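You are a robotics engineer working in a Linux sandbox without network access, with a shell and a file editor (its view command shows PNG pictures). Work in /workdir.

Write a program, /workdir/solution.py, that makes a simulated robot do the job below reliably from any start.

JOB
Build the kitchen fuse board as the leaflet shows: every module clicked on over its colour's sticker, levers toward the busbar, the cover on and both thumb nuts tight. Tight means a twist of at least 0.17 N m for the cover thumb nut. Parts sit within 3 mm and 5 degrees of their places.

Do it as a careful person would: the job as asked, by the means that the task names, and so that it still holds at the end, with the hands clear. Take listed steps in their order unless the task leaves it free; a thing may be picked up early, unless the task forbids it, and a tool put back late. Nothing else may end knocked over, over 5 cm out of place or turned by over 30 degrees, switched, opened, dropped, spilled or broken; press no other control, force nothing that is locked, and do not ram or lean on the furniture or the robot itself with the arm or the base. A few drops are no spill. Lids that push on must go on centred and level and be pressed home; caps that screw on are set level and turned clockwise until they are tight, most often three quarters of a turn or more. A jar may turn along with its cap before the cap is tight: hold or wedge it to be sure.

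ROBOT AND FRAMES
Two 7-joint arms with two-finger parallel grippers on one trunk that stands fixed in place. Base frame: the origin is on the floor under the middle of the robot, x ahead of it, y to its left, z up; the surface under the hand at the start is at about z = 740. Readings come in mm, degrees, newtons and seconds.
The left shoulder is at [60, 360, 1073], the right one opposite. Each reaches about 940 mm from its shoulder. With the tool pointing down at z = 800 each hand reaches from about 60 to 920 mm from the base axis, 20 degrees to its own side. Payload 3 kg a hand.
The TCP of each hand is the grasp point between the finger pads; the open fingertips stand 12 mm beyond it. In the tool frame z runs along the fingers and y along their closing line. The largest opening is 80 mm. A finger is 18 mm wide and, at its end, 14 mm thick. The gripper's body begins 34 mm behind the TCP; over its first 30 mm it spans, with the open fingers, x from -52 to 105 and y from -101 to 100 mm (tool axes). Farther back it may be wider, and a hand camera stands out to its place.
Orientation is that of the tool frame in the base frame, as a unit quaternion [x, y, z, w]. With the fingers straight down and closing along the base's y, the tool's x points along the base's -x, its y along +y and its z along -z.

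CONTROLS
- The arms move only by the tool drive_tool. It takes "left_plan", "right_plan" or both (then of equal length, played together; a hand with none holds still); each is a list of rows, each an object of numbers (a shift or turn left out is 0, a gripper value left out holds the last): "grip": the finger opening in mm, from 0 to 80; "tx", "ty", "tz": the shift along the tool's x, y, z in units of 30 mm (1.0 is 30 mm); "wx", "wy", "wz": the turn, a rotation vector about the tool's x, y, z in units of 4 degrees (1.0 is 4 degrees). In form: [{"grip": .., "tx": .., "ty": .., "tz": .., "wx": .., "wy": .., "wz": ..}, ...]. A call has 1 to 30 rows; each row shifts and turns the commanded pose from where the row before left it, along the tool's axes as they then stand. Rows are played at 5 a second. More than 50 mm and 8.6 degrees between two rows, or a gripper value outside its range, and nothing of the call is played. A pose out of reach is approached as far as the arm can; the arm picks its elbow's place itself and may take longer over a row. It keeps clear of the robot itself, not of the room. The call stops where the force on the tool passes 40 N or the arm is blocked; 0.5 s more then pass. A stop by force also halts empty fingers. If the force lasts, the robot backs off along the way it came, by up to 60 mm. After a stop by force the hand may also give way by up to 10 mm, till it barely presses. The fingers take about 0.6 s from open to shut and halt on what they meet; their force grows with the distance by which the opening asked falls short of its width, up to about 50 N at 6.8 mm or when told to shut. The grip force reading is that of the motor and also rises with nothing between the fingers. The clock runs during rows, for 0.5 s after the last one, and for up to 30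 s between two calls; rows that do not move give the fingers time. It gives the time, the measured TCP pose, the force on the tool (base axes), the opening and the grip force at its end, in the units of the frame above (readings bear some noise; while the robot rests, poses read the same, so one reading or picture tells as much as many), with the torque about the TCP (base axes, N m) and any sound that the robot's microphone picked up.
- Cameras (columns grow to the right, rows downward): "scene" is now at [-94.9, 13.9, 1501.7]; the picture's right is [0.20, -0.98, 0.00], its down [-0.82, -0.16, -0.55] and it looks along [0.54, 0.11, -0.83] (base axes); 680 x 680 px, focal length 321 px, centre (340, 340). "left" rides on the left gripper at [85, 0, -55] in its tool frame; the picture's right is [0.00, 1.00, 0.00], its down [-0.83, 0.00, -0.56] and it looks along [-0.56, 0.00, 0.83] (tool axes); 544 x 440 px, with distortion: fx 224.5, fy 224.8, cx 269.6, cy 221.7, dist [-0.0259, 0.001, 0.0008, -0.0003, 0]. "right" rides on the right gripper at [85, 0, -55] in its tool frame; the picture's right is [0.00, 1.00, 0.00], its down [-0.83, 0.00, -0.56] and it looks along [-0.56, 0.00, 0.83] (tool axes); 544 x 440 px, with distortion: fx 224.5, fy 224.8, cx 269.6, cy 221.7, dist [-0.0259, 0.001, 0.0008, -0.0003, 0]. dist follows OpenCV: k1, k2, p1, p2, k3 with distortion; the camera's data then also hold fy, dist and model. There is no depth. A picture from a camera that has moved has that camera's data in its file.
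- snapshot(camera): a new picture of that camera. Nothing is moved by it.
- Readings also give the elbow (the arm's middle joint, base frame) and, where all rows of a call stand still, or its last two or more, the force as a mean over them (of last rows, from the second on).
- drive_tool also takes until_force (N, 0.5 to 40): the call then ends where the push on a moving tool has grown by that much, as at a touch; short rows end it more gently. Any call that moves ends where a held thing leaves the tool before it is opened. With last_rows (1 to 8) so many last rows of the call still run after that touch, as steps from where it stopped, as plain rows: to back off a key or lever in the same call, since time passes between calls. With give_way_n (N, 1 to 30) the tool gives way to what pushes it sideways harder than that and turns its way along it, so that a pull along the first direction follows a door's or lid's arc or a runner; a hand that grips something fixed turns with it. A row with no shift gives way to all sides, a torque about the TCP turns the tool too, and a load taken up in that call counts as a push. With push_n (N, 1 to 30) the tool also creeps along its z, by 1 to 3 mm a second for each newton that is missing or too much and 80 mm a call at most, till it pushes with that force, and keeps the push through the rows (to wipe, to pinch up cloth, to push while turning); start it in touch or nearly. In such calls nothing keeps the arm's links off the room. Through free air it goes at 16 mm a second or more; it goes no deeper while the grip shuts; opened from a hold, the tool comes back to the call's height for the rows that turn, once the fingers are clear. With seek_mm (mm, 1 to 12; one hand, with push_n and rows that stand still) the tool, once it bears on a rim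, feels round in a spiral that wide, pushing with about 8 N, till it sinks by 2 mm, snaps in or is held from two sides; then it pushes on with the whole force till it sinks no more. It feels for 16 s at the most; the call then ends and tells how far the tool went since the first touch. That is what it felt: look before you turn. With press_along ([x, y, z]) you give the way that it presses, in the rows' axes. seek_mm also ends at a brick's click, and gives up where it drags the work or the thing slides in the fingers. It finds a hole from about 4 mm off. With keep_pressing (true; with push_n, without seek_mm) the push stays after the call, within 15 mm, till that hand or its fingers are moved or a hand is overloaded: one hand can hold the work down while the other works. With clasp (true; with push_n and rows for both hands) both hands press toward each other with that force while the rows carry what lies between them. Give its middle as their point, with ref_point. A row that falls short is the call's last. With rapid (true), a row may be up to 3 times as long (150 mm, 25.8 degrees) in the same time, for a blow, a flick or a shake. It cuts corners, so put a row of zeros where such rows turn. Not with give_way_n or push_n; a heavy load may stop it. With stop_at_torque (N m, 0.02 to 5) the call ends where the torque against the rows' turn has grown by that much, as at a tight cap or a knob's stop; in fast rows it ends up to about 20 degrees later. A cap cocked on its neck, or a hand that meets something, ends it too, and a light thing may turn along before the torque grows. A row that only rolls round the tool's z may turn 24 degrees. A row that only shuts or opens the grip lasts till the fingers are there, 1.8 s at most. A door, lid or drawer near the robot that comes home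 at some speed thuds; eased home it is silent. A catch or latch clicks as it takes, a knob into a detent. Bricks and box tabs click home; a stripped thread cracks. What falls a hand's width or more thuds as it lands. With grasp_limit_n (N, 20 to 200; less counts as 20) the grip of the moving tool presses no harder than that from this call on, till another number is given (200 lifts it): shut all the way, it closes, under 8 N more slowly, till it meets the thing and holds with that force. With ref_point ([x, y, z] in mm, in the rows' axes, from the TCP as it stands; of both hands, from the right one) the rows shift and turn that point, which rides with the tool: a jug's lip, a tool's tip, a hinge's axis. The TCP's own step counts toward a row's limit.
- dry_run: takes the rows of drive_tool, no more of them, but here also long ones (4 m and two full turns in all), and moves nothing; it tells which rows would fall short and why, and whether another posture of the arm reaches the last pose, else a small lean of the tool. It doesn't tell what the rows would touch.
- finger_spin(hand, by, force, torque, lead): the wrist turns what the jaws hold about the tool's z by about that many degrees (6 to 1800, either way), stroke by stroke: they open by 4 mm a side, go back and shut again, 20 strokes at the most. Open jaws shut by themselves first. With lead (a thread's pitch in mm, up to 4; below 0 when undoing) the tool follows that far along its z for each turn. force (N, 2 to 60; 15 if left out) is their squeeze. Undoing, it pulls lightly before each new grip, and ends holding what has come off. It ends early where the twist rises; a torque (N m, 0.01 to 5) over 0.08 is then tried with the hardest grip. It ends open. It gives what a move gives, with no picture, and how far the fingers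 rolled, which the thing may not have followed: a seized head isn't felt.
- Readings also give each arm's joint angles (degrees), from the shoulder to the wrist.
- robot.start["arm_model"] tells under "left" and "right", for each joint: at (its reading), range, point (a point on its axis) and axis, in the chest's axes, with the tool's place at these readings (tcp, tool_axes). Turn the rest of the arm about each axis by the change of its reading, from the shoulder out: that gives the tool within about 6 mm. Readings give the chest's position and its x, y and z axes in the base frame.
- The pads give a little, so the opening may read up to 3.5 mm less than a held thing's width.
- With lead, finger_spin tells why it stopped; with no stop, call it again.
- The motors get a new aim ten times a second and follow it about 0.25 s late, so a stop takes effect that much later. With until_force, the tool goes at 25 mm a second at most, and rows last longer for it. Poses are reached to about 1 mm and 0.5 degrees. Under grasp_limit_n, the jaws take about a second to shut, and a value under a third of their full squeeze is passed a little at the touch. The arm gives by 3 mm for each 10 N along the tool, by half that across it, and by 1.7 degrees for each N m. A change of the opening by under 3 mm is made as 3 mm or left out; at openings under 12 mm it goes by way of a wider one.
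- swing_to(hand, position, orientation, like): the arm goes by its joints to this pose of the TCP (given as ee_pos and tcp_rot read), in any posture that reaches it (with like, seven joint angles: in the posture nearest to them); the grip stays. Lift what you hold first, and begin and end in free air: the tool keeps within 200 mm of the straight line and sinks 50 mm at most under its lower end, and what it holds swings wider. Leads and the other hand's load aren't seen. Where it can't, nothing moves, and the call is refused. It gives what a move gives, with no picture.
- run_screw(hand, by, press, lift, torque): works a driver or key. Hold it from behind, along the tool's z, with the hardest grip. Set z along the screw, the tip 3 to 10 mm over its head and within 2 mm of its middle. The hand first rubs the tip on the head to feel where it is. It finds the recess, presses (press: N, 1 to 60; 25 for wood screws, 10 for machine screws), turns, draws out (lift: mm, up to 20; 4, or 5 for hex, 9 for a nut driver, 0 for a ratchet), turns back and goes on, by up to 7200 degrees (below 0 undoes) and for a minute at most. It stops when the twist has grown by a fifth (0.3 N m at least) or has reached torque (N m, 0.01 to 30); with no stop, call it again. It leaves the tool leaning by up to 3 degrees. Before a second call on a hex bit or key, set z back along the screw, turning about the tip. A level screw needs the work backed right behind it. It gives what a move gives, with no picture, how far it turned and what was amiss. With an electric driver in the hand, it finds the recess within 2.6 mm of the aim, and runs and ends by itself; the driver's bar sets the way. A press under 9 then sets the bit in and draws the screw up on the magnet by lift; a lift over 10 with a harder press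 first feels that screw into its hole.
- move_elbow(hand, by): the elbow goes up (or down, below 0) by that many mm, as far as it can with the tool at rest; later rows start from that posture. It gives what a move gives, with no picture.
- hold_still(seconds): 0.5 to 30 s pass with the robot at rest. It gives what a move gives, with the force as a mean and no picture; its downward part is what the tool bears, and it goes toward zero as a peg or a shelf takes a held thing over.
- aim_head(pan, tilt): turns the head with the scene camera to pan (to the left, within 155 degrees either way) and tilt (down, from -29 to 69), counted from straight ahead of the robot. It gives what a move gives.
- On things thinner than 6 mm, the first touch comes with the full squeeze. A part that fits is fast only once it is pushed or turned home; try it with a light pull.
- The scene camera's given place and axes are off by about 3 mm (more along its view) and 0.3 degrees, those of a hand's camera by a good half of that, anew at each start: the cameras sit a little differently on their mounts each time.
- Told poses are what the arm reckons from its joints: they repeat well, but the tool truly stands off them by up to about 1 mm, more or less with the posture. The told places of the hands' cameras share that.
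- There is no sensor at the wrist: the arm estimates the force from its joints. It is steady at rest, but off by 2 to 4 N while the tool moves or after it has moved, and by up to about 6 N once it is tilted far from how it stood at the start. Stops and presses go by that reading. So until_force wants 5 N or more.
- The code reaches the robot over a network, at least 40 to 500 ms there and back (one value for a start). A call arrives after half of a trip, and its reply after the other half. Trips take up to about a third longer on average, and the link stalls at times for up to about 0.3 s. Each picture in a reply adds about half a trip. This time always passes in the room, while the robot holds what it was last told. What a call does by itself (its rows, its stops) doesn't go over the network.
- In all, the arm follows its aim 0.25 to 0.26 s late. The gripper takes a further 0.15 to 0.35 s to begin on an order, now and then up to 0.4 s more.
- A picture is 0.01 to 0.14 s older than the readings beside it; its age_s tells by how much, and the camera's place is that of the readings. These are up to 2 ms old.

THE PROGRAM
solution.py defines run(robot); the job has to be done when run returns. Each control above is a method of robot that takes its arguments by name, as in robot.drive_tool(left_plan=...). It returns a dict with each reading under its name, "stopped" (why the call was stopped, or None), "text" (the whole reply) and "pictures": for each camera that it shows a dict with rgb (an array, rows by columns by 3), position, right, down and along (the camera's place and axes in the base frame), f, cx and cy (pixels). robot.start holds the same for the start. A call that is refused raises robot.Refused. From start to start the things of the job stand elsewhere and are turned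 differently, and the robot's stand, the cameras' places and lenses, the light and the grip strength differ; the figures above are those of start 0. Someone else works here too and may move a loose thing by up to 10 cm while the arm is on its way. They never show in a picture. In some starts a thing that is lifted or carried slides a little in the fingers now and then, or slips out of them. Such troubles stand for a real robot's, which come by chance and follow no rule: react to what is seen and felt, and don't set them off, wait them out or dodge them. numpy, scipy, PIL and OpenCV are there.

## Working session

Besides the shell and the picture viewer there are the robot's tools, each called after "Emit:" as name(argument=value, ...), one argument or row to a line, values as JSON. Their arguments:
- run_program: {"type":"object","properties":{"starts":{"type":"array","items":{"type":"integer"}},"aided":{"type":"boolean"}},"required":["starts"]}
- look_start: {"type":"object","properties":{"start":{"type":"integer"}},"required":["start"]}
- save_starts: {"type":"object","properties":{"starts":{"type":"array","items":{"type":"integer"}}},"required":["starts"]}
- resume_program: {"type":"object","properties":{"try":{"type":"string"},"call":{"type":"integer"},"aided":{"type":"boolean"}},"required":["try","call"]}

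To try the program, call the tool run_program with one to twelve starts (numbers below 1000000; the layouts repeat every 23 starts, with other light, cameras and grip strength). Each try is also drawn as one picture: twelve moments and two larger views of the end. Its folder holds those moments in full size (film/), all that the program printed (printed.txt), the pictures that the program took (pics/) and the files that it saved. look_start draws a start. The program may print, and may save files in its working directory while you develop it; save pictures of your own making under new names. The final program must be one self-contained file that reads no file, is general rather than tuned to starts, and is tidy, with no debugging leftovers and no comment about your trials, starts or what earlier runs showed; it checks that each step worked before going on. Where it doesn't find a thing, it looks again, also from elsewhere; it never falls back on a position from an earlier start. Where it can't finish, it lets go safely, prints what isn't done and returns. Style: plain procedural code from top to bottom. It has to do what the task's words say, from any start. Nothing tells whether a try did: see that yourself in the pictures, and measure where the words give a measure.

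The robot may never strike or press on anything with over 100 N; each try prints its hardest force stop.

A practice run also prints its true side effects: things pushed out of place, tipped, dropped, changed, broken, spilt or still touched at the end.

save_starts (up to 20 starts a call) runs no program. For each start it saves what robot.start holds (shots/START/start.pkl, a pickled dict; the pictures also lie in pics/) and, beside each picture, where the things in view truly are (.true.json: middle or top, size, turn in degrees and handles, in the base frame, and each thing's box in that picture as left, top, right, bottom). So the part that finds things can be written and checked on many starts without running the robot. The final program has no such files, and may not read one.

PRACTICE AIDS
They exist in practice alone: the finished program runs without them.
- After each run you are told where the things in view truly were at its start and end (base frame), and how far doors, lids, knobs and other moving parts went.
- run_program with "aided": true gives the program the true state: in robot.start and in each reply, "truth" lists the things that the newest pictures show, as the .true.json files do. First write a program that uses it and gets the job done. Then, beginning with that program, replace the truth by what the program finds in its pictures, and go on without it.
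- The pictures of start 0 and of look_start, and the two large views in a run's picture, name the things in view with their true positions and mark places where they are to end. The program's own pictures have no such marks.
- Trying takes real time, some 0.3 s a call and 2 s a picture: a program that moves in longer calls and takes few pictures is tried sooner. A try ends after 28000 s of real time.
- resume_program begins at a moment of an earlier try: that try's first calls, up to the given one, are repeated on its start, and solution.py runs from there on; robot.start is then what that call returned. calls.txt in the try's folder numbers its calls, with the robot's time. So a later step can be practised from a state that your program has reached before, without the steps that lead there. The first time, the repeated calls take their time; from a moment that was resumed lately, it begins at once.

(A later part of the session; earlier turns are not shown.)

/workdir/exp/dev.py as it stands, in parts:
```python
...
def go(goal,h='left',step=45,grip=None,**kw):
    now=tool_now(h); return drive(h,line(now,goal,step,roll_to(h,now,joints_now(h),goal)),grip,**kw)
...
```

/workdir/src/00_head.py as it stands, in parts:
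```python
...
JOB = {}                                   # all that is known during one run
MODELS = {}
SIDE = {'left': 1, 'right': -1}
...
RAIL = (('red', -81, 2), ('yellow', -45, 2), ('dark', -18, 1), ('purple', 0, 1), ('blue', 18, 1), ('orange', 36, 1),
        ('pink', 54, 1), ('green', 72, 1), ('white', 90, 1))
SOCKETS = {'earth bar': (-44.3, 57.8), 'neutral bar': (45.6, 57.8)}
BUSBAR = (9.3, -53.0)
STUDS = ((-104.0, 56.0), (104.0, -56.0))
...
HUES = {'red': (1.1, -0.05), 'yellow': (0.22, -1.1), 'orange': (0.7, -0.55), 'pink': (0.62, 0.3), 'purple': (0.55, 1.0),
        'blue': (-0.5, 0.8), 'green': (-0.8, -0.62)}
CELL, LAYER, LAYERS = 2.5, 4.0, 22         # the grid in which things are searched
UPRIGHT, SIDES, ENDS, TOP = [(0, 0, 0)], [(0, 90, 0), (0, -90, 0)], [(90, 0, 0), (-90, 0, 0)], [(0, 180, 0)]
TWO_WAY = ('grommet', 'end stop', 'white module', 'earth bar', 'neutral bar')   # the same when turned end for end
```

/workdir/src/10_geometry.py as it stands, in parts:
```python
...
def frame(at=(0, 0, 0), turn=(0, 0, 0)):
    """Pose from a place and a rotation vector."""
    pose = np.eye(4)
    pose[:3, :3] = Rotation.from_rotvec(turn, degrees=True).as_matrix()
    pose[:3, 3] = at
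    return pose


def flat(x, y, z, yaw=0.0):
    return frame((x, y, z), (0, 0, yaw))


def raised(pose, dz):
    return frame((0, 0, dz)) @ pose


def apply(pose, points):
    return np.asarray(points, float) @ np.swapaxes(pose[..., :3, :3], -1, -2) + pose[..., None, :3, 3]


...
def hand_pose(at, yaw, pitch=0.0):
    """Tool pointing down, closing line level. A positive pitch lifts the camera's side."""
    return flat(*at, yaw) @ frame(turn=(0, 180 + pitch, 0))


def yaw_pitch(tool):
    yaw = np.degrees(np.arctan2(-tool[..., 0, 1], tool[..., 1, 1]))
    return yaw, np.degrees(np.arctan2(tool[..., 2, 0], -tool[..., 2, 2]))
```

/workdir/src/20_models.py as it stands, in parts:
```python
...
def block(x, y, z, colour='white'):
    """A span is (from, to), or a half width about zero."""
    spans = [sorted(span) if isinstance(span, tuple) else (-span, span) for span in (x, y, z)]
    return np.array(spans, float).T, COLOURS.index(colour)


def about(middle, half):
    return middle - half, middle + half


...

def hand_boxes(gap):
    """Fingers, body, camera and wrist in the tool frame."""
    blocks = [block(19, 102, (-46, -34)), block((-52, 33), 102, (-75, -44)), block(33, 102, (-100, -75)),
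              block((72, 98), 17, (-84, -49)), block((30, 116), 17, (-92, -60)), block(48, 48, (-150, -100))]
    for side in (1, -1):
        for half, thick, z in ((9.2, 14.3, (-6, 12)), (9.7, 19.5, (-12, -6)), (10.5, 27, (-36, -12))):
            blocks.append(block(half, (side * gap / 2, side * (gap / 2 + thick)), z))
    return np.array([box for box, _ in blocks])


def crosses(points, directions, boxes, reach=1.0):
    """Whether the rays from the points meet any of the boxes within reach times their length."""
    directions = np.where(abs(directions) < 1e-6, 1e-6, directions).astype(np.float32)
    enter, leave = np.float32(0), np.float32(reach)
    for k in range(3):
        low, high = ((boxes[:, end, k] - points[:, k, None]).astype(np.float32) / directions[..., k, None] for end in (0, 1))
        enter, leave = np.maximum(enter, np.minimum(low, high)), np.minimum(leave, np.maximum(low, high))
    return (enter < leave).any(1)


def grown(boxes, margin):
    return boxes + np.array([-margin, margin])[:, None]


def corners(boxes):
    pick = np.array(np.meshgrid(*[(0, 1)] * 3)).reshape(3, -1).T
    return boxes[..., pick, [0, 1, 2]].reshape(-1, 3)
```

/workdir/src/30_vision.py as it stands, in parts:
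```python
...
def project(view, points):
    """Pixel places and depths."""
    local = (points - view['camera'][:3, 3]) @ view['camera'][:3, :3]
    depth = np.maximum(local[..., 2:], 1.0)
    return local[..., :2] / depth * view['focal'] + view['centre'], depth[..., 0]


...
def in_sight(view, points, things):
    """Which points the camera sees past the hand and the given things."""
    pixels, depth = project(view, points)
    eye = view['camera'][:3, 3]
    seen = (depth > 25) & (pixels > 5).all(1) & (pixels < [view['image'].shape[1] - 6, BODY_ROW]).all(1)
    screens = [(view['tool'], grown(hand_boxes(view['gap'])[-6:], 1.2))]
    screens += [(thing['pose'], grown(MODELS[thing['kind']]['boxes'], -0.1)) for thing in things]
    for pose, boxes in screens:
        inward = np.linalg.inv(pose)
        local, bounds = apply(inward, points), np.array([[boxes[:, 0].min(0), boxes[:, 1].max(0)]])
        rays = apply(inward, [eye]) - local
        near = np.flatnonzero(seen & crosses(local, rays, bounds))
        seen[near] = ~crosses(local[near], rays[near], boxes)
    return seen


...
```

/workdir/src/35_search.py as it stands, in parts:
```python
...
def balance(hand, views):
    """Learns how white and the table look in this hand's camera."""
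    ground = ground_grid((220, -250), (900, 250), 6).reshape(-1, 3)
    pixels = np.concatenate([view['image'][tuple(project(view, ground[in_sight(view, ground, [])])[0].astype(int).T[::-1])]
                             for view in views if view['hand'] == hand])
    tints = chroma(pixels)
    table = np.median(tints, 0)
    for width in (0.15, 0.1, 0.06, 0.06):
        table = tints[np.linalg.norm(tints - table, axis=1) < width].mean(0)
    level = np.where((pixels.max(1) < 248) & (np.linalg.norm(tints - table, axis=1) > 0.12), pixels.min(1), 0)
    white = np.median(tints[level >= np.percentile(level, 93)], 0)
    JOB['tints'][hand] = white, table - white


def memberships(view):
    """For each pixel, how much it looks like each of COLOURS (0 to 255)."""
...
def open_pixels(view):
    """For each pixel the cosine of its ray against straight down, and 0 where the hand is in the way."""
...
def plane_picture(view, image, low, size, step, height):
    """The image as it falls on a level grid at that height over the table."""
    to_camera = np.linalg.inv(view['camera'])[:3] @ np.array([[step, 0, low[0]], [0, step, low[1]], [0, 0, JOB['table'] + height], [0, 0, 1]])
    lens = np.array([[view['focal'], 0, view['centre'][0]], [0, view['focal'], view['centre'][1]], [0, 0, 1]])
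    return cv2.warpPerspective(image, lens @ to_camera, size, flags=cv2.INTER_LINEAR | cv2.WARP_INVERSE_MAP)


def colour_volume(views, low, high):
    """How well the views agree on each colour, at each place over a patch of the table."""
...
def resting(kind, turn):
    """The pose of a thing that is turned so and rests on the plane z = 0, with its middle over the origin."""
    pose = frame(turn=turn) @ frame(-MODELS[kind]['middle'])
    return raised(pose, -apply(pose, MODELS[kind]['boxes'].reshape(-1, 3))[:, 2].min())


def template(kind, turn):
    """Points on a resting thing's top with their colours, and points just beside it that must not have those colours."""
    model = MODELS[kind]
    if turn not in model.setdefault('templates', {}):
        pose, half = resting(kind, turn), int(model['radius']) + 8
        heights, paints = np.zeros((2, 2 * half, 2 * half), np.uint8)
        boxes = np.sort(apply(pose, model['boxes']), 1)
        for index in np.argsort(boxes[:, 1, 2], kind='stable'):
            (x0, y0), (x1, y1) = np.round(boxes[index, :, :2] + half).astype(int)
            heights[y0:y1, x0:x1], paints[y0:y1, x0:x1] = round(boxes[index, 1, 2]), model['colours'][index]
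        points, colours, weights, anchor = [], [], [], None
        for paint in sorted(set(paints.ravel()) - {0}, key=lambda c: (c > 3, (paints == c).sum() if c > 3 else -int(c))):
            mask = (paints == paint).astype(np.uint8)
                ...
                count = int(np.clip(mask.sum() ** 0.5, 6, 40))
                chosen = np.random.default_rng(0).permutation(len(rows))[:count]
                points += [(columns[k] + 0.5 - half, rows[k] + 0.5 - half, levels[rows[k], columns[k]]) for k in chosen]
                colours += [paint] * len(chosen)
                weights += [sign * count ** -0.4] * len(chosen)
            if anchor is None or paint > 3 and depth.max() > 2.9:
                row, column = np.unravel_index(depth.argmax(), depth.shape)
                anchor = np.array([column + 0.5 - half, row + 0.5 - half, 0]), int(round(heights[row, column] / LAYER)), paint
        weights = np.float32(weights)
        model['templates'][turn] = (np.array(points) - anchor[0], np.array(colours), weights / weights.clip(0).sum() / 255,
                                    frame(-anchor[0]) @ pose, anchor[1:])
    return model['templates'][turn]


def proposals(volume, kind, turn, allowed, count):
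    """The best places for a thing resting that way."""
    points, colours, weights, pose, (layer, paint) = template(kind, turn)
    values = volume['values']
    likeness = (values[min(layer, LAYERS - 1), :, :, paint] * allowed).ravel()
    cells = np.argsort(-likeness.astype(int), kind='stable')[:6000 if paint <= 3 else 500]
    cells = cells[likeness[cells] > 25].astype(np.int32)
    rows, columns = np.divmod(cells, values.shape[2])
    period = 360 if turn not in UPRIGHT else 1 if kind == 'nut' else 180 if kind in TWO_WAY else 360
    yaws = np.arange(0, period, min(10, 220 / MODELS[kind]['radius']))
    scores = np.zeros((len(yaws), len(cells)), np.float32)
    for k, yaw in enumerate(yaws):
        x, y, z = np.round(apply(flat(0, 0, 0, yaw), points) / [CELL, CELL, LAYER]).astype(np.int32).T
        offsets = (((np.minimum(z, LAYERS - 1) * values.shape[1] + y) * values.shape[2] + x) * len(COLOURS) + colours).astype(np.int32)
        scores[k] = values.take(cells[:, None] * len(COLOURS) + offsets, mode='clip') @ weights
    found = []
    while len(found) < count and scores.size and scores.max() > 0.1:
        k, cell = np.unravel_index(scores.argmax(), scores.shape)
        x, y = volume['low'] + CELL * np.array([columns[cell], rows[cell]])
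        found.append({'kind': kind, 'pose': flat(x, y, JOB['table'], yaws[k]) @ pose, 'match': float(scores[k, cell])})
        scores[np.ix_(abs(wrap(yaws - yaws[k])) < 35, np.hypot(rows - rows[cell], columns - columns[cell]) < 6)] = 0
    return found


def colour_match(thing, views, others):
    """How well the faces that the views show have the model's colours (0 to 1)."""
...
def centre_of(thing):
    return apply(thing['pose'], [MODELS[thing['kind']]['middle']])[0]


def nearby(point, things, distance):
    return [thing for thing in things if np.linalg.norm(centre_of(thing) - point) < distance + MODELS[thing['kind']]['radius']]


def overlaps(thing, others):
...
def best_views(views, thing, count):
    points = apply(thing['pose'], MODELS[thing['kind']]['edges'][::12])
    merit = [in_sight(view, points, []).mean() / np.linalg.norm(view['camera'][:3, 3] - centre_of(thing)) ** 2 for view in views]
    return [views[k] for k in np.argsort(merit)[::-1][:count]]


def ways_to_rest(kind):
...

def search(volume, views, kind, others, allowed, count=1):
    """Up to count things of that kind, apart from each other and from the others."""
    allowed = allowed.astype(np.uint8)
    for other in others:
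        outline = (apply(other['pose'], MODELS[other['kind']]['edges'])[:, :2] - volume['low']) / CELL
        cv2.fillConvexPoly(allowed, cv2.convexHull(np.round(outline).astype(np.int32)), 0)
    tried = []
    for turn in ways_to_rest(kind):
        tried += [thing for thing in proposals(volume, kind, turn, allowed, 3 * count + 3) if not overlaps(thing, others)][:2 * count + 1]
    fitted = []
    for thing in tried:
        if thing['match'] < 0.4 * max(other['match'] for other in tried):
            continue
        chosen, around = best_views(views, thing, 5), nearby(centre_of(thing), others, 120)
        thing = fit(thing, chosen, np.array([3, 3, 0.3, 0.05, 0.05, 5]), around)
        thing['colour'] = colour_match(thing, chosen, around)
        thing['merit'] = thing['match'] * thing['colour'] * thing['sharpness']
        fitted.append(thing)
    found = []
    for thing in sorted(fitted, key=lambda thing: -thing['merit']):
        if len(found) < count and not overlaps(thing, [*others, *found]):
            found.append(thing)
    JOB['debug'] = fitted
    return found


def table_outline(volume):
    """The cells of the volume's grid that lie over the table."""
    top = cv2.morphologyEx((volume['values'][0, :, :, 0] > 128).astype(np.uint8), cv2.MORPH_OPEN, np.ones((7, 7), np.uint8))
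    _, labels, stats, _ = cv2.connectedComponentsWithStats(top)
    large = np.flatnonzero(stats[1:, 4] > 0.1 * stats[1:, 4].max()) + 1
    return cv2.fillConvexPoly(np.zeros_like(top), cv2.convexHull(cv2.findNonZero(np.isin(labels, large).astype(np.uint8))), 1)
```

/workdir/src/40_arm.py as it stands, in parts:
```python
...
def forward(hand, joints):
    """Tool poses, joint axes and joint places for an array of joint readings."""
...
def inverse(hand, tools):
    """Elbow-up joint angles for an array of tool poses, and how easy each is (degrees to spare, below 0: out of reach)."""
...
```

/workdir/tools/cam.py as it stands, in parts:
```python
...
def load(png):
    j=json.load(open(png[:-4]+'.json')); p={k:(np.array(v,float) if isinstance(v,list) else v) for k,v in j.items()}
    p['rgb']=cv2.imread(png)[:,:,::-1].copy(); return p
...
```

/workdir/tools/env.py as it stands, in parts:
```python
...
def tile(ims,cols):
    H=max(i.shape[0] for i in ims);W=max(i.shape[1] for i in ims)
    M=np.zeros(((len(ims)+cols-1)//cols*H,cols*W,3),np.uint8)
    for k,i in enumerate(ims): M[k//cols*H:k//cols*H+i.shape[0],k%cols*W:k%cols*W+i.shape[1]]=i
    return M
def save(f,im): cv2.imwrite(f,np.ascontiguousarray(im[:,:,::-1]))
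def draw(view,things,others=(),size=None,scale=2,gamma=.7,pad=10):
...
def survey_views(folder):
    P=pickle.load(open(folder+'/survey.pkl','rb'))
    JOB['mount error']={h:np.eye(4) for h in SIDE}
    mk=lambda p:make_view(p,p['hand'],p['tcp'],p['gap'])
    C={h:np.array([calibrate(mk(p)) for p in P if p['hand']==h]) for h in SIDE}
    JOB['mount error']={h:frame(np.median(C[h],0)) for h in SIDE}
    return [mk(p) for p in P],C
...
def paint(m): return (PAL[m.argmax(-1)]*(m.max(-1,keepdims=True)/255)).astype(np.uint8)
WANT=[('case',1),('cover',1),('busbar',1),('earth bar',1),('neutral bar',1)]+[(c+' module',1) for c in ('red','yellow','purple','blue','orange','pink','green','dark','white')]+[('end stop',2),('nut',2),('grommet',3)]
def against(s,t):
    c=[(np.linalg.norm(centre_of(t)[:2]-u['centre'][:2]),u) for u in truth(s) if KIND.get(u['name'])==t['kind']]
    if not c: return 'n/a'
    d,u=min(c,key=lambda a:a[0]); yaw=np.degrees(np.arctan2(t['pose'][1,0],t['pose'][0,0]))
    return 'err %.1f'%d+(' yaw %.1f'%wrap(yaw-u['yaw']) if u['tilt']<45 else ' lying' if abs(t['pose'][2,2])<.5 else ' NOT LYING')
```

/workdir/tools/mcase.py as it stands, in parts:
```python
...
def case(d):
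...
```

```bash
cd /workdir && python - <<'E'
p='/workdir/src/35_search.py'; s=open(p).read()
i=s.index('def search('); j=s.index('def table_outline')
s=s[:i]+'''def candidates(volume, views, kind, others, allowed, count):
    """Places where a thing of that kind may be, fitted and rated."""
    tried = []
    for turn in ways_to_rest(kind):
        tried += [thing for thing in proposals(volume, kind, turn, allowed, 3 * count + 3) if not overlaps(thing, others)][:2 * count + 1]
    fitted = []
    for thing in tried:
        if thing['match'] > 0.35 * max(other['match'] for other in tried):
            chosen, around = best_views(views, thing, 5), nearby(centre_of(thing), others, 120)
            thing = fit(thing, chosen, np.array([3, 3, 0.3, 0.05, 0.05, 5]), around)
            thing['colour'] = colour_match(thing, chosen, around)
            fitted.append(dict(thing, merit=thing['match'] ** 0.5 * thing['colour'] * thing['sharpness']))
    return fitted


def search(volume, views, kinds, others, allowed):
    """One thing for each of the kinds, as far as they are seen, apart from each other and from the others."""
    found = []
    for group in SEARCH_ORDER:
        wanted, free = [kind for kind in kinds if kind in group], allowed.astype(np.uint8)
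        for other in [*others, *found]:
            outline = (apply(other['pose'], MODELS[other['kind']]['edges'])[:, :2] - volume['low']) / CELL
            cv2.fillConvexPoly(free, cv2.convexHull(np.round(outline).astype(np.int32)), 0)
        fitted = [thing for kind in dict.fromkeys(wanted)
                  for thing in candidates(volume, views, kind, [*others, *found], free, wanted.count(kind))]
        JOB.setdefault('debug', []).extend(fitted)
        for thing in sorted(fitted, key=lambda thing: -thing['merit']):
            if thing['kind'] in wanted and thing['merit'] > LEAST_MERIT and not overlaps(thing, [*others, *found]):
                wanted.remove(thing['kind'])
                found.append(thing)
    return found


'''+s[j:]
s=s.replace("[:6000 if paint <= 3 else 500]","[:6000 if paint <= 3 else 1500]")
open(p,'w').write(s)
p='/workdir/src/00_head.py'; s=open(p).read()
s+="""SEARCH_ORDER = (('case', 'cover'),
                ('busbar', 'earth bar', 'neutral bar', *(colour + ' module' for colour in HUES)),
                ('dark module', 'white module', 'end stop'), ('nut',), ('grommet',))
LEAST_MERIT = 0.07
"""
open(p,'w').write(s)
E
cat > tools/tsearch.py <<'E'
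exec(open('/workdir/tools/env.py').read())
for f in sys.argv[1:]:
    s=int(f.split('start')[1])
    V,C=survey_views(f)
    for h in SIDE: balance(h,V)
    t0=time.time(); vol=colour_volume(V,(120,-560),(1050,520)); JOB['debug']=[]
    allowed=table_outline(vol); kinds=[k for k,n in WANT for _ in range(n)]
    found=search(vol,V,kinds,[],allowed); out=[]
    for t in found:
        k=t['kind']; kinds.remove(k); r=[u for u in found if u['kind']==k]
        alt=max([u['merit'] for u in JOB['debug'] if u['kind']==k and not overlaps(u,[w for w in found if w['kind']!=k]) and all(np.linalg.norm(centre_of(u)-centre_of(t))>3 or abs(u['pose'][2,2]-t['pose'][2,2])>.5 or (k not in TWO_WAY and u['pose'][:3,1]@t['pose'][:3,1]<0) for t in r)]+[0])
        a=against(s,t); bad=a!='n/a' and k!='end stop' and (float(a.split()[1])>3 or 'NOT' in a or (k not in TWO_WAY and 'yaw' in a and abs(float(a.split()[3]))>4))
        if bad or alt>.7*t['merit'] or t['merit']<.12: print(s,'%-14s'%k,centre_of(t).round(0),'m %.2f c %.2f s %.2f merit %.2f alt %.2f'%(t['match'],t['colour'],t['sharpness'],t['merit'],alt/t['merit']),a)
    print(s,'missing',kinds,'time',round(time.time()-t0,1),'min merit %.2f'%min(t['merit'] for t in found))
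    pickle.dump(found,open(f'view/found{s}.pkl','wb'))
E
python tools/tsearch.py runs/010_start{23,30} > /tmp/o1 & python tools/tsearch.py runs/010_start{33,37} > /tmp/o2; wait; cat /tmp/o1 /tmp/o2
cat > /tmp/t.py <<'E'
exec(open('/workdir/tools/env.py').read())
V,C=survey_views('runs/010_start23')
for h in SIDE: balance(h,V)
t=[t for t in pickle.load(open('view/true.pkl','rb'))[23] if t['kind']=='yellow module'][0]
ims=[]
for v in best_views(V,t,5):
    ims.append(draw(v,[t],size=350,pad=15))
for v in best_views(V,t,5):
    ims.append(draw(dict(v,image=paint(memberships(v))),[t],size=350,pad=15,gamma=1))
save('view/a.png',tile(ims,5))
E
python /tmp/t.py
```

```text
23 busbar         [339. 179. 754.] m 0.57 c 0.67 s 0.57 merit 0.29 alt 0.76 err 1.6 yaw 0.7
23 blue module    [354.  51. 777.] m 0.35 c 0.45 s 0.42 merit 0.11 alt 0.69 err 1.1 yaw 7.7
23 grommet        [ 514. -142.  752.] m 0.54 c 0.84 s 0.21 merit 0.13 alt 1.38 err 288.8 yaw 8.5
23 missing ['yellow module', 'dark module'] time 19.4 min merit 0.11
30 busbar         [313. 106. 754.] m 0.51 c 0.66 s 0.59 merit 0.28 alt 0.71 err 0.8 yaw 0.0
30 missing [] time 18.9 min merit 0.17
33 red module     [324. -98. 757.] m 0.78 c 0.81 s 0.63 merit 0.45 alt 0.73 err 0.7 lying
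33 busbar         [293. 166. 753.] m 0.33 c 0.55 s 0.61 merit 0.19 alt 0.79 err 1.6 yaw 0.0
33 missing [] time 19.6 min merit 0.18
37 yellow module  [ 252. -108.  758.] m 0.80 c 0.81 s 0.56 merit 0.41 alt 0.71 err 2.1 lying
37 busbar         [329. 177. 754.] m 0.43 c 0.60 s 0.53 merit 0.21 alt 0.76 err 0.6 yaw 0.3
37 missing [] time 19.0 min merit 0.16
```

View /workdir/view/a.png

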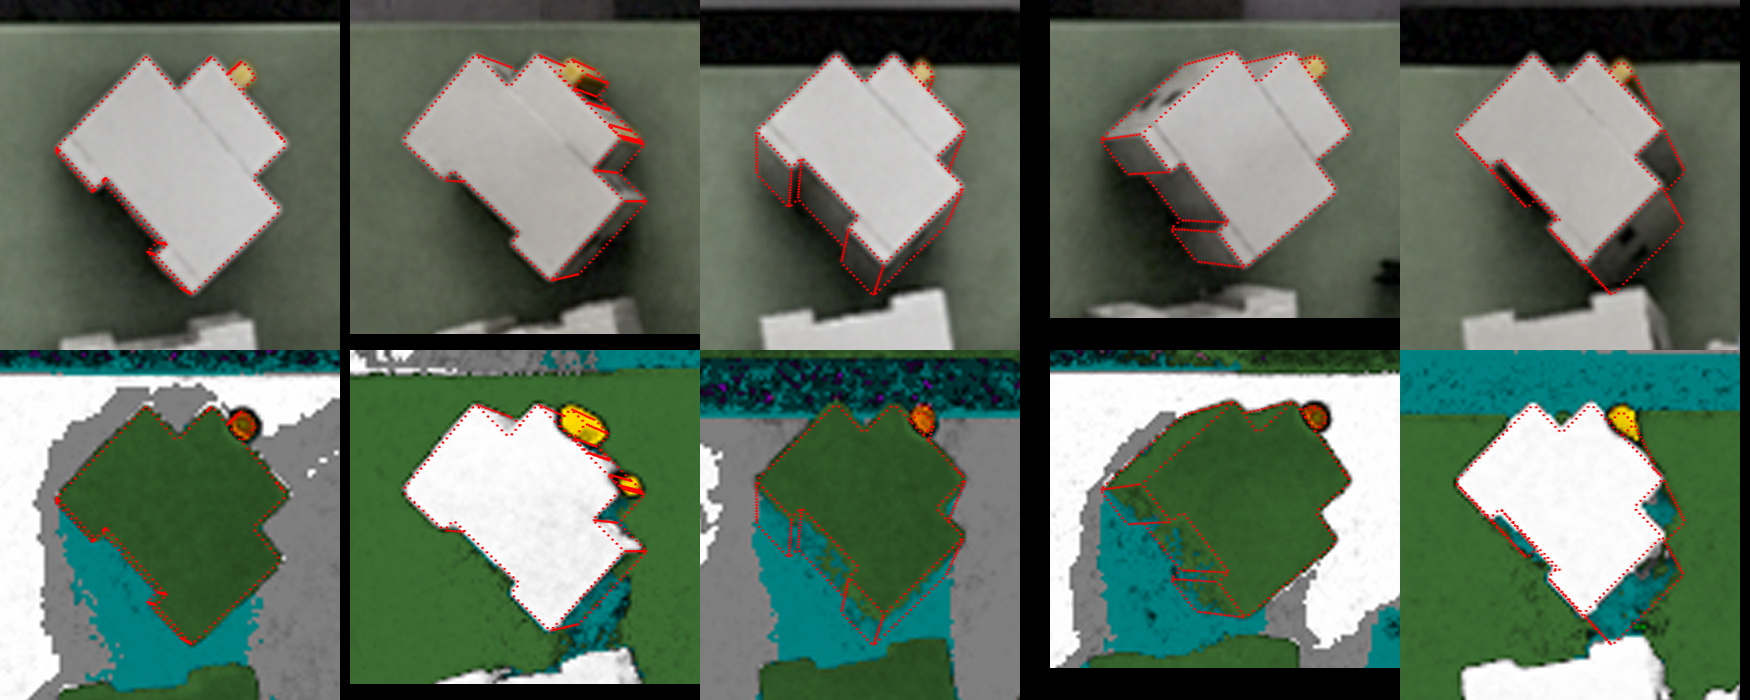

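```bash
cd /workdir && python - <<'E'
p='/workdir/src/35_search.py'; s=open(p).read()
i=s.index("    table = np.median(tints, 0)"); j=s.index("    JOB['tints'][hand]")
s=s[:i]+'''    level = np.where(pixels.max(1) < 248, pixels.min(1), 0)
    white = np.median(tints[level >= np.percentile(level, 93)], 0)
    table = np.median(tints[np.linalg.norm(tints - white, axis=1) > 0.12], 0)
    for _ in range(3):
        table = tints[np.linalg.norm(tints - table, axis=1) < 0.07].mean(0)
'''+s[j:]
s=s.replace("""            fitted.append(dict(thing, merit=thing['match'] ** 0.5 * thing['colour'] * thing['sharpness']))""",
"""            usual = 0.85 if kind == 'busbar' and thing['pose'][2, 2] < 0.5 else 1.0
            fitted.append(dict(thing, merit=usual * thing['match'] ** 0.5 * thing['colour'] * thing['sharpness']))""")
open(p,'w').write(s)
E
sed -i "s/    for h in SIDE: balance(h,V)/    for h in SIDE: balance(h,V)\n    print(s,[np.r_[JOB['tints'][h]].round(2).tolist() for h in SIDE][0].__repr__()[:0],np.array([np.concatenate(JOB['tints'][h]) for h in SIDE]).ravel())/" tools/tsearch.py
python tools/tsearch.py runs/010_start{23,30} > /tmp/o1 & python tools/tsearch.py runs/010_start{33,37} > /tmp/o2; wait; cat /tmp/o1 /tmp/o2
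```

```text
23  [ 0.01 -0.02 -0.12 -0.21  0.   -0.01 -0.12 -0.21]
23 busbar         [339. 179. 754.] m 0.65 c 0.71 s 0.57 merit 0.33 alt 0.77 err 1.5 yaw 0.7
23 nut            [309.  58. 748.] m 0.42 c 0.62 s 0.21 merit 0.08 alt 0.63 n/a
23 grommet        [961. 198. 752.] m 0.58 c 0.69 s 0.15 merit 0.08 alt 2.40 err 324.3 yaw 3.8
23 missing [] time 21.4 min merit 0.08
30  [ 0.06 -0.04 -0.12 -0.16  0.06 -0.05 -0.12 -0.17]
30 busbar         [313. 106. 754.] m 0.51 c 0.66 s 0.59 merit 0.28 alt 0.71 err 0.8 yaw 0.0
30 missing [] time 15.0 min merit 0.17
33  [ 0.03 -0.07 -0.09 -0.23  0.04 -0.09 -0.09 -0.23]
33 red module     [324. -98. 757.] m 0.78 c 0.81 s 0.63 merit 0.45 alt 0.73 err 0.7 lying
33 busbar         [293. 166. 753.] m 0.33 c 0.55 s 0.61 merit 0.19 alt 0.79 err 1.6 yaw 0.0
33 missing [] time 20.9 min merit 0.18
37  [-0.01  0.   -0.12 -0.2   0.    0.01 -0.12 -0.2 ]
37 yellow module  [ 252. -108.  758.] m 0.80 c 0.81 s 0.56 merit 0.41 alt 0.71 err 2.1 lying
37 busbar         [329. 177. 754.] m 0.43 c 0.60 s 0.53 merit 0.21 alt 0.76 err 0.6 yaw 0.3
37 missing [] time 15.3 min merit 0.16
```

```bash
cd /workdir && python - <<'E'
p='/workdir/src/35_search.py'; s=open(p).read()
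s=s.replace("""        weights = np.float32(weights)
""","""        rows, columns = np.nonzero(abs(cv2.distanceTransform((paints == 0).astype(np.uint8), cv2.DIST_L2, 3) - 7) < 1)
        chosen = np.random.default_rng(0).permutation(len(rows))[:16]
        points += [(columns[k] + 0.5 - half, rows[k] + 0.5 - half, min(8, heights.max())) for k in chosen]
        colours += [0] * len(chosen)
        weights = np.float32(weights + [0.4 * np.clip(weights, 0, None).sum() / len(chosen)] * len(chosen))
""")
s=s.replace("int(model['radius']) + 8","int(model['radius']) + 10")
open(p,'w').write(s)
p='/workdir/src/00_head.py'; s=open(p).read()
s=s.replace("('nut',), ('grommet',))","('nut', 'grommet'))")
open(p,'w').write(s)
E
sed -i '/__repr__/d' tools/tsearch.py
python tools/tsearch.py runs/010_start{23,30} > /tmp/o1 & python tools/tsearch.py runs/010_start{33,37} > /tmp/o2; wait; cat /tmp/o1 /tmp/o2
```

```text
23 busbar         [339. 179. 754.] m 0.59 c 0.71 s 0.57 merit 0.31 alt 0.76 err 1.6 yaw 0.7
23 missing [] time 23.4 min merit 0.17
30 busbar         [313. 106. 754.] m 0.56 c 0.66 s 0.59 merit 0.29 alt 0.72 err 0.8 yaw 0.0
30 missing [] time 22.3 min merit 0.18
33 red module     [324. -98. 757.] m 0.74 c 0.81 s 0.63 merit 0.43 alt 0.76 err 0.7 lying
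33 busbar         [293. 166. 752.] m 0.44 c 0.55 s 0.63 merit 0.23 alt 0.75 err 1.4 yaw 0.0
33 grommet        [599. 135. 752.] m 0.70 c 0.85 s 0.50 merit 0.36 alt 0.75 err 0.3 yaw 89.9
33 missing [] time 23.3 min merit 0.21
37 yellow module  [ 252. -108.  758.] m 0.75 c 0.81 s 0.56 merit 0.39 alt 0.78 err 2.1 lying
37 busbar         [329. 177. 753.] m 0.50 c 0.60 s 0.53 merit 0.22 alt 0.75 err 0.6 yaw 0.3
37 missing [] time 22.8 min merit 0.19
```

```bash
cd /workdir && python - <<'E'
p='/workdir/src/20_models.py'; s=open(p).read()
i=s.index('def hand_boxes'); j=s.index('def crosses')
s=s[:i]+'''def finger_boxes(gap):
    steps = ((9.1, 14.3, (-6, 12)), (9.3, 18, (-10, -6)), (9.6, 21, (-15, -10)), (10, 24, (-20, -15)), (10.5, 27, (-36, -20)))
    return np.array([block(half, (side * gap / 2, side * (gap / 2 + thick)), z)[0] for side in (1, -1) for half, thick, z in steps])


def body_boxes():
    """The gripper's body, its camera and the wrist in the tool frame."""
    spans = ((19, 102, (-46, -34)), ((-52, 33), 102, (-75, -45)), (33, 102, (-100, -75)), ((72, 96), 17, (-84, -50)),
             ((30, 115), 17, (-92, -66)), (48, 48, (-150, -100)))
    return np.array([block(*span)[0] for span in spans])


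'''+s[j:]
open(p,'w').write(s)
for p in ('/workdir/src/30_vision.py','/workdir/src/35_search.py'):
    s=open(p).read().replace("hand_boxes(view['gap'])[-6:]","finger_boxes(view['gap'])"); open(p,'w').write(s)
p='/workdir/src/00_head.py'; s=open(p).read()
s+="""AREA = (120, -600), (1080, 600)            # the part of the room that is searched
TALLEST = 300                              # nothing on the table is taken to be higher
MARGINS = (12, 7, 4, 2.5, 1.5, 0.6)        # the steps in which clearance is measured
"""
open(p,'w').write(s)
E
cat > src/50_obstacles.py <<'E'

# ---------------------------------------------------------------- what stands in the way

def footprint(thing, low, step):
    outline = (apply(thing['pose'], MODELS[thing['kind']]['edges'])[:, :2] - low) / step
    return cv2.convexHull(np.round(outline).astype(np.int32))


def top_of(thing):
    return apply(thing['pose'], MODELS[thing['kind']]['edges'])[:, 2].max() - JOB['table']


def strangers(views, things, over_table):
    """Top points of all else that stands on the table: what no view sees past, apart from the known things."""
    step, low = 2 * CELL, np.array(AREA[0])
    over_table = over_table[::2, ::2]
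    floors = []
    for view in views:
        floor = np.where(memberships(view)[..., 0] > 110, 1, 0).astype(np.uint8)
        floor = np.where(cv2.erode(floor, np.ones((2, 2), np.uint8)) > 0, 255, 0).astype(np.uint8)
        for thing in sorted(things, key=top_of):
            pixels, depth = project(view, apply(thing['pose'], corners(grown(MODELS[thing['kind']]['boxes'], 2))))
            if depth.min() > 30:
                shape = np.zeros_like(floor)
                for box in pixels.reshape(-1, 8, 2):
                    cv2.fillConvexPoly(shape, cv2.convexHull(box.astype(np.int32)), int(255 - top_of(thing)))
                floor = np.maximum(floor, shape)
        floors.append(floor * (open_pixels(view) > 0))
    heights = np.full(over_table.shape, TALLEST, np.float32)
    for height in range(TALLEST - 10, -1, -10):
        votes = sum((plane_picture(view, floor, low, heights.shape[::-1], step, height) >= max(255 - height, 150)).astype(int)
                    for view, floor in zip(views, floors))
        heights[votes >= 2] = height
    known = np.zeros(heights.shape, np.uint8)
    for thing in sorted(things, key=top_of):
        cv2.fillConvexPoly(known, footprint(thing, low, step), int(top_of(thing)) + 20)
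    heights[(heights <= cv2.dilate(known, np.ones((9, 9), np.uint8))) | (cv2.erode(over_table, np.ones((5, 5), np.uint8)) == 0)] = 0
    heights = cv2.dilate(cv2.morphologyEx(heights, cv2.MORPH_OPEN, np.ones((3, 3), np.uint8)), np.ones((2, 2), np.uint8))
    rows, columns = np.nonzero(heights)
    return np.c_[low[0] + columns * step, low[1] + rows * step, JOB['table'] + heights[rows, columns]]


def top_points(thing):
    model = MODELS[thing['kind']]
    return apply(thing['pose'], np.concatenate([model['edges'], model['faces'][model['normals'] @ thing['pose'][2, :3] > 0.5]]))


def others_than(thing):
    return [other for other in JOB['things'] if other['number'] != thing['number']]


def obstacles(things):
    """Points that stand for columns down to the table."""
    return np.concatenate([JOB['strangers'], *map(top_points, things)])


def clearance(pose, boxes, points, most=MARGINS[0]):
    """By how much the boxes, let down from above to that pose, miss the points."""
    extent = apply(pose, corners(grown(boxes, most)))
    low, high = extent.min(0), extent.max(0)
    points = points[(points[:, 2] > low[2]) & (points[:, 0] > low[0]) & (points[:, 0] < high[0])]
    local = apply(np.linalg.inv(pose), points[(points[:, 1] > low[1]) & (points[:, 1] < high[1])])
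    for margin in MARGINS:
        if margin <= most:
            local = local[crosses(local, -pose[2, :3], grown(boxes, margin), 1000)]
            if not len(local):
                return margin
    return 0


def over_table(pose, boxes):
    return apply(pose, corners(boxes))[:, 2].min() - JOB['table']


def hand_clearance(tool, gap, points):
    body = clearance(tool, body_boxes(), points)
    return min(body, clearance(tool, finger_boxes(gap), points)) if body > 0.6 else 0


def arm_clearance(hand, joints, points):
    """By how much wrist and forearm, as a chain of balls, miss the table and the points."""
    tool, axes, places = (part[0] for part in forward(hand, joints[None]))
    elbow, wrist = places[3], places[5]
    balls = [(tool[:3, 3] - 200 * tool[:3, 2], 58), (wrist + 70 * axes[5], 58), (wrist - 70 * axes[5], 58), (wrist, 62)]
    balls += [(wrist + share * (elbow - wrist), 85) for share in (0.3, 0.55, 0.8, 1.0)]
    least = np.inf
    for centre, radius in balls:
        near = points[points[:, 2] > centre[2] - radius - 30] - centre
        near[:, 2] = np.minimum(near[:, 2], 0)
        least = min(least, centre[2] - JOB['table'] - radius, np.linalg.norm(near, axis=1).min(initial=np.inf) - radius)
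    return least


def free_spots(points, radius):
    """Open places on the table, the roomiest first."""
    low = np.array(AREA[0])
    free = JOB['over table'].copy()
    cells = np.round((points[:, :2] - low) / CELL).astype(int)
    cells = cells[((cells >= 0) & (cells < free.shape[::-1])).all(1)]
    inland = cv2.distanceTransform(np.pad(free, 1), cv2.DIST_L2, 5)[1:-1, 1:-1] * CELL
    free[:] = 1
    free[cells[:, 1], cells[:, 0]] = 0
    room = np.minimum(cv2.distanceTransform(free, cv2.DIST_L2, 5) * CELL, 130) * (inland > radius + 25)
    rows, columns = np.indices(room.shape)
    x, y = low[0] + columns * CELL, low[1] + rows * CELL
    worth = np.where((room > radius + 12) & (x < 820), room - 0.15 * np.hypot(x - 480, y) + 100, 0)
    spots = []
    while len(spots) < 12 and worth.max() > 0:
        best = np.unravel_index(worth.argmax(), worth.shape)
        spots.append((x[best], y[best], room[best]))
        worth[np.hypot(x - x[best], y - y[best]) < 60] = 0
    return spots
E
cat > src/60_plan.py <<'E'

# ---------------------------------------------------------------- choosing hands and grasps
# A grasp is the tool's pose in the frame of the thing. A site is a block with the axis across which the fingers close.

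def sites(kind):
    if kind.endswith('module'):
        half = MODELS[kind]['boxes'][0, 1, 0]
        return [(block(half, 22.5, (48, 66)), 1), (block(half, 22.5, (20, 66)), 0), (block(half, (-3, 17), (6, 66)), 2)]
    if kind.endswith(' bar'):
        return [(block(4, 24, (22, 31)), 1), (block(7, 27, (0, 22)), 1), (block(7, 12, (0, 22)), 0)]
    return {'end stop': [(block(4.5, 24, (6, 38)), 1), (block(4.5, 12, (6, 38)), 0)],
            'grommet': [(block(4.7, 15, (0, 23)), 0), (block(4.7, 15, (0, 23)), 1)],
            'busbar': [(block(about(-9.15, 2.5), (-3.75, 12.5), (18, 27)), 1), (block(10, 3.75, (0, 27)), 2)],
            'nut': [(block(12, 3, (3, 16)), 0), (block(3, 12, (3, 16)), 1)],
            'cover': [(block(9, (23, 80), (24, 28)), 1), (block(9, (-80, -23), (24, 28)), 1)]}[kind]


def own_grasps(kind, turn):
    """For a thing resting that way: groups of like grasps that miss the table and the thing itself, the best first."""
    cache = MODELS[kind].setdefault('grasps', {})
    if turn not in cache:
        pose = raised(resting(kind, turn), JOB['table'])
        own, cache[turn] = top_points({'kind': kind, 'pose': pose}), []
        pad = np.stack(np.meshgrid(np.arange(-8.0, 9, 2), [0], np.arange(-4.5, 11, 2)), -1).reshape(-1, 3)
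        for number, ((box, _), axis) in enumerate(sites(kind)):
            if abs(pose[2, axis]) > 0.5:
                continue
            site, width = np.sort(apply(pose, box), 0), box[1, axis] - box[0, axis]
            heading = np.degrees(np.arctan2(-pose[0, axis], pose[1, axis]))
            for yaw in (heading, heading + 180):
                for pitch in (0, 15, -15, 30, -30) if turn in UPRIGHT else (0, 25, -25, -30, -35, 50, 55):
                    group = []
                    for offset in (0, 2, -2, 4, -4, 6, -6, 8, -8, 10, -10):
                        for rise in (-8, -4.5, -1.5, 1.5, 3.5, 5.5, 8):
                            at = np.append(site.mean(0)[:2] + offset * flat(0, 0, 0, yaw)[:2, 0], site[1, 2] + rise)
                            tool = hand_pose(at, yaw, pitch)
                            touch = apply(tool, pad)
                            area = 4.0 * ((touch > site[0]) & (touch < site[1])).all(1).sum()
                            if area >= 28 and over_table(tool, finger_boxes(0)) > 2.3 and over_table(tool, body_boxes()) > 3:
                                worth = 10 * min(1, area / 130) ** 0.5 - 0.2 * abs(offset) - 0.05 * abs(rise) - 0.05 * abs(pitch)
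                                group.append((worth - number, tool))
                    group = [{'worth': worth, 'grasp': np.linalg.inv(pose) @ tool, 'width': width, 'site': number}
                             for worth, tool in sorted(group, key=lambda entry: -entry[0])
                             if clearance(tool, np.concatenate([finger_boxes(width + 5), body_boxes()]), own, 0.6)]
                    if group:
                        cache[turn].append(group)
    return cache[turn]


def turn_of(thing):
    """The way of resting that is nearest to the thing's pose."""
    return max(UPRIGHT + SIDES + ENDS + TOP, key=lambda turn: frame(turn=turn)[2, :3] @ thing['pose'][2, :3])


def reach(hand, tools, points):
    """For each tool pose the degrees that the arm has to spare there and just above; below 0 where it cannot go."""
    joints, spare = inverse(hand, np.concatenate([tools, raised(tools, 90)]))
    spare = spare.reshape(2, -1).min(0)
    return np.array([s if s > 2 and arm_clearance(hand, q, points) > 4 else -1 for q, s in zip(joints, spare)])


def opening_for(tool, width, points):
    """The finger opening that leaves most room on both sides of the fingers, and that room."""
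    best = 0, 0
    for slack in (7, 4.5, 3):
        room = min(slack, hand_clearance(tool, width + 2 * slack, points))
        best = max(best, (room, width + 2 * slack))
        if room == slack:
            break
    return best


def seat_room(kind, seat, hold, points):
    """The clearance of the hand where it lets go of the thing in the case."""
    tool = raised(JOB['case']['pose'] @ seat, LET_GO.get(kind, 0)) @ hold['grasp']
    if abs(tool[2, 1]) > 0.3 or abs(yaw_pitch(tool)[1]) > 38:
        return 0
    return hand_clearance(tool, hold['width'] + RELEASE, points)


def best_of(group, rate):
    """The grasp of a group with the highest worth once rate (0 to 6, or None) is added."""
    best = None
    for hold in group[:30]:
        if best and hold['worth'] + 6 <= best['worth']:
            break
        rated = rate(hold)
        if rated and (not best or rated['worth'] > best['worth']):
            best = rated
    return best


def takeable(thing, hold, points):
    room, gap = opening_for(thing['pose'] @ hold['grasp'], hold['width'], points)
    return dict(hold, gap=gap, worth=hold['worth'] + 0.6 * min(room, 5)) if room >= 1.5 else None


def with_hands(thing, holds, points):
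    """The holds once for each hand that reaches both the thing and the hold's goal, if it has one."""
    options = []
    for hand in SIDE if holds else ():
        spare = reach(hand, np.array([thing['pose'] @ hold['grasp'] for hold in holds]), points)
        if 'goal' in holds[0]:
            spare = np.minimum(spare, reach(hand, np.array([hold['goal'] @ hold['grasp'] for hold in holds]), points))
        options += [dict(hold, hand=hand, worth=hold['worth'] + 0.15 * min(s, 25) + 0.5 * (hand == JOB['hand']))
                    for hold, s in zip(holds, spare) if s > 0]
    return sorted(options, key=lambda option: -option['worth'])


def direct_plan(thing, seats, points):
    """One grasp that takes the thing and puts it into the case."""
    if turn_of(thing) not in UPRIGHT:
        return None
    holds = []
    for seat in seats:
        def rate(hold):
            room = seat_room(thing['kind'], seat, hold, points)
            hold = room and takeable(thing, hold, points)
            return hold and dict(hold, seat=seat, goal=JOB['case']['pose'] @ seat, worth=hold['worth'] + 1.2 * min(room, 2.5))
        holds += [best_of(group, rate) for group in own_grasps(thing['kind'], UPRIGHT[0]) if group[0]['site'] < FINAL_SITES.get(thing['kind'], 1)]
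    options = with_hands(thing, [hold for hold in holds if hold], points)
    return options[0] if options else None


def set_downs(thing, turns, points):
    """Ways to take the thing and stand it on an open place, turned one of those ways; the best first."""
    kind, goals = thing['kind'], []
    spots = free_spots(points, MODELS[kind]['radius'] * (0.7 if kind == 'cover' else 1))
    for turn in turns:
        rest = raised(resting(kind, turn), JOB['table'])

        def rate(hold):
            tool = rest @ hold['grasp']
            spare = min(over_table(tool, finger_boxes(0)) + 2, over_table(tool, body_boxes()))
            if abs(tool[2, 1]) < 0.1 and spare > 3.5 and -46 < yaw_pitch(tool)[1] < 61:
                hold = takeable(thing, hold, points)
                return hold and dict(hold, worth=hold['worth'] + 0.3 * min(spare, 10))
            return None
        holds = [best_of(group, rate) for group in own_grasps(kind, turn_of(thing))]
        for hold in with_hands(thing, [hold for hold in holds if hold], points)[:5]:
            places = [(flat(x, y, 0, yaw) @ rest, room) for x, y, room in spots for yaw in range(0, 360, 30)]
            if places:
                spare = inverse(hold['hand'], np.array([place for place, _ in places]) @ hold['grasp'])[1]
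                goals += [dict(hold, goal=place, worth=hold['worth'] + 0.15 * min(s, 30) + 0.04 * room)
                          for (place, room), s in zip(places, spare) if s > 5]
    for option in sorted(goals, key=lambda goal: -goal['worth'])[:400]:
        tool = option['goal'] @ option['grasp']
        if (hand_clearance(tool, option['gap'], points) >= 7 and reach(option['hand'], tool[None], points)[0] > 0
                and clearance(option['goal'], MODELS[kind]['boxes'], points) >= 12):
            yield option


def plan(thing, seats, moves):
    """The first of so many moves that bring the thing into the case, or None."""
    points = obstacles(others_than(thing))
    if moves == 1:
        return direct_plan(thing, seats, points)
    turns = UPRIGHT if moves == 2 else [turn for turn in SIDES + ENDS if turn == turn_of(thing) or turn_of(thing) not in SIDES]
    for _, option in zip(range(10), set_downs(thing, turns, points)):
        if plan(dict(thing, pose=option['goal']), seats, moves - 1):
            return option
    return None


def steps():
    """The leaflet's order: each kind with the poses, in the case, that it may take there."""
    order = [('grommet', x, 78.5, 7, 90) for x in (-52, 0, 52)]
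    order += [('busbar', *BUSBAR, 3, 0), ('neutral bar', *SOCKETS['neutral bar'], 3, 90), ('earth bar', *SOCKETS['earth bar'], 3, 90)]
    order += [(colour + ' module', x, 0, 6, 0) for colour, x, _ in RAIL]
    order += [('end stop', x, 0, 6, 0) for x in (-104, 104)] + [('cover', 0, 0, 30, 0)] + [('nut', x, y, 58, 0) for x, y in STUDS]
    return [(kind, [flat(x, y, z, yaw + turn) for turn in (range(0, 360, 45) if kind == 'nut' else (0, 180) if kind in TWO_WAY else (0,))])
            for kind, x, y, z, yaw in order]
E
cat >> src/00_head.py <<'E'
LET_GO = {'grommet': 8, 'cover': 19}       # how far above its seat the fingers may have to leave a thing
RELEASE = 5                                # by how much they open there
FINAL_SITES = {'earth bar': 2, 'neutral bar': 2}
E
cat >> tools/env.py <<'E'
_d=pickle.load(open('/workdir/shots/0/start.pkl','rb')); JOB['arms']=_d['arm_model']; JOB['chest']=frame(_d['chest position']); JOB['hand']='left'
def scene_of(f):
    s=int(f.split('start')[1]); c=f'/workdir/view/scene{s}.pkl'
    import os
    if not os.path.exists(c):
        V,C=survey_views(f)
        for h in SIDE: balance(h,V)
        vol=colour_volume(V,*AREA); out=table_outline(vol)
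        found=search(vol,V,[k for k,n in WANT for _ in range(n)],[],out)
        for i,t in enumerate(found): t['number']=i
        pickle.dump({'things':found,'over table':out,'strangers':strangers(V,found,out)},open(c,'wb'))
    JOB.update(pickle.load(open(c,'rb'))); JOB['case']=[t for t in JOB['things'] if t['kind']=='case'][0]
def map_picture(extra=()):
    im=np.zeros((*JOB['over table'].shape,3),np.uint8); im[JOB['over table']>0]=(0,60,0)
    for P,col in ((JOB['strangers'],(1,.3,.3)),(np.concatenate([top_points(t) for t in JOB['things']]),(1,1,3))):
        P=P[np.argsort(P[:,2])]; c=np.round((P[:,:2]-AREA[0])/CELL).astype(int); ok=((c>=0)&(c<np.array(im.shape[1::-1])-1)).all(1)
        for dx in (0,1):
            for dy in (0,1): im[c[ok,1]+dy*(col[2]<1),c[ok,0]+dx*(col[2]<1)]=np.clip((50+(P[ok,2:]-740)*.7)*col,0,255)
    for x,y in extra: cv2.circle(im,(int((x-AREA[0][0])/CELL),int((y-AREA[0][1])/CELL)),3,(255,255,0),-1)
    return im[::-1].copy()
E
cat > tools/tplan.py <<'E'
exec(open('/workdir/tools/env.py').read())
ims=[]
for f in sys.argv[2:]:
    scene_of(f); ims.append(map_picture([s[:2] for s in free_spots(obstacles(JOB['things']),50)])); print(f); T0=time.time()
    for kind,seats in steps():
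        out=[]; t0=time.time()
        th=[t for t in JOB['things'] if t['kind']==kind and 'seat' not in t][0]
        for k in range(4):
            o=next((o for o in (plan(th,seats,m) for m in (1,2,3)) if o),None)
            if not o: out.append('NO PLAN'); break
            JOB['hand']=o['hand']; a=yaw_pitch(th['pose']@o['grasp']); b=yaw_pitch(o['goal']@o['grasp'])
            out.append('%s s%d %s y%d p%d>y%d p%d g%d w%.0f'%(o['hand'][0],o['site'],o['grasp'][:3,3].round(0).astype(int),*np.round(a),*np.round(b),o['gap']-o['width'],o['worth'])+('' if 'seat' in o else ' @%d,%d'%tuple(o['goal'][:2,3])))
            th['pose']=o['goal']
            if 'seat' in o: break
        th['seat']=seats[0]; th['pose']=JOB['case']['pose']@seats[0]
        if sys.argv[1]=='v' or len(out)>2 or 'NO PLAN' in out: print(' %-13s %.1fs'%(kind,time.time()-t0),' | '.join(out))
    print('total',round(time.time()-T0))
save('view/a.png',tile(ims,4))
E
python tools/tplan.py v runs/010_start33
```

```text
runs/010_start33
 grommet       0.9s l s0 [ 0  0 22] y-34 p0>y179 p0 g13 w20
 grommet       0.2s r s0 [ 0  0 22] y92 p0>y-1 p0 g13 w20
 grommet       0.2s r s0 [ 0  0 22] y-20 p0>y179 p0 g13 w20
 busbar        0.3s r s0 [-9  4 26] y109 p0>y179 p0 g14 w16
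 neutral bar   4.2s r s1 [-8  0 11] y-162 p0>y180 p0 g14 w26 @482,162 | r s1 [-10   0  21] y180 p-35>y180 p55 g14 w21 @497,162 | r s1 [ 0  0 24] y180 p0>y89 p0 g14 w18
 earth bar     4.8s l s1 [-10   0  17] y-109 p25>y0 p25 g14 w21 @482,162 | l s1 [-10   0  21] y180 p-35>y0 p55 g14 w21 @497,162 | l s0 [-4  0 36] y180 p-15>y-91 p-15 g14 w14
 red module    2.1s r s0 [16  0 65] y137 p50>y120 p-40 g14 w24 @497,162 | r s0 [ 0  0 64] y120 p0>y-1 p0 g14 w20
 yellow module 3.9s l s2 [19  7 36] y-15 p0>y180 p0 g14 w27 @557,199 | l s0 [16  0 65] y-90 p50>y180 p-40 g14 w26 @497,162 | l s0 [ 0  0 64] y0 p0>y179 p0 g14 w20
 dark module   0.8s r s0 [ 4  0 64] y-168 p0>y179 p0 g14 w19
 purple module 2.4s NO PLAN
 blue module   0.8s l s0 [ 4  0 64] y159 p0>y179 p0 g14 w19
 orange module 0.9s r s0 [ 4  0 64] y-167 p0>y179 p0 g14 w19
 pink module   0.9s r s0 [ 0  0 64] y-168 p15>y179 p15 g14 w18
 green module  0.9s r s0 [ 4  0 64] y178 p0>y179 p0 g14 w19
 white module  4.0s r s2 [-12   3  36] y95 p25>y-60 p25 g14 w24 @468,146 | l s0 [-10   0  63] y-150 p-30>y-120 p60 g14 w26 @497,162 | l s0 [ 4  0 64] y60 p0>y179 p0 g14 w19
 end stop      2.2s NO PLAN
 end stop      9.2s NO PLAN
 cover         2.8s l s1 [  0 -52  26] y178 p0>y0 p0 g14 w26 @772,142 | l s0 [ 0 52 36] y0 p0>y179 p0 g14 w13
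 nut           0.9s l s0 [ 0  0 14] y-90 p0>y-91 p0 g14 w18
 nut           0.7s l s0 [ 0 -2 14] y-90 p0>y-91 p0 g14 w16
total 43
```

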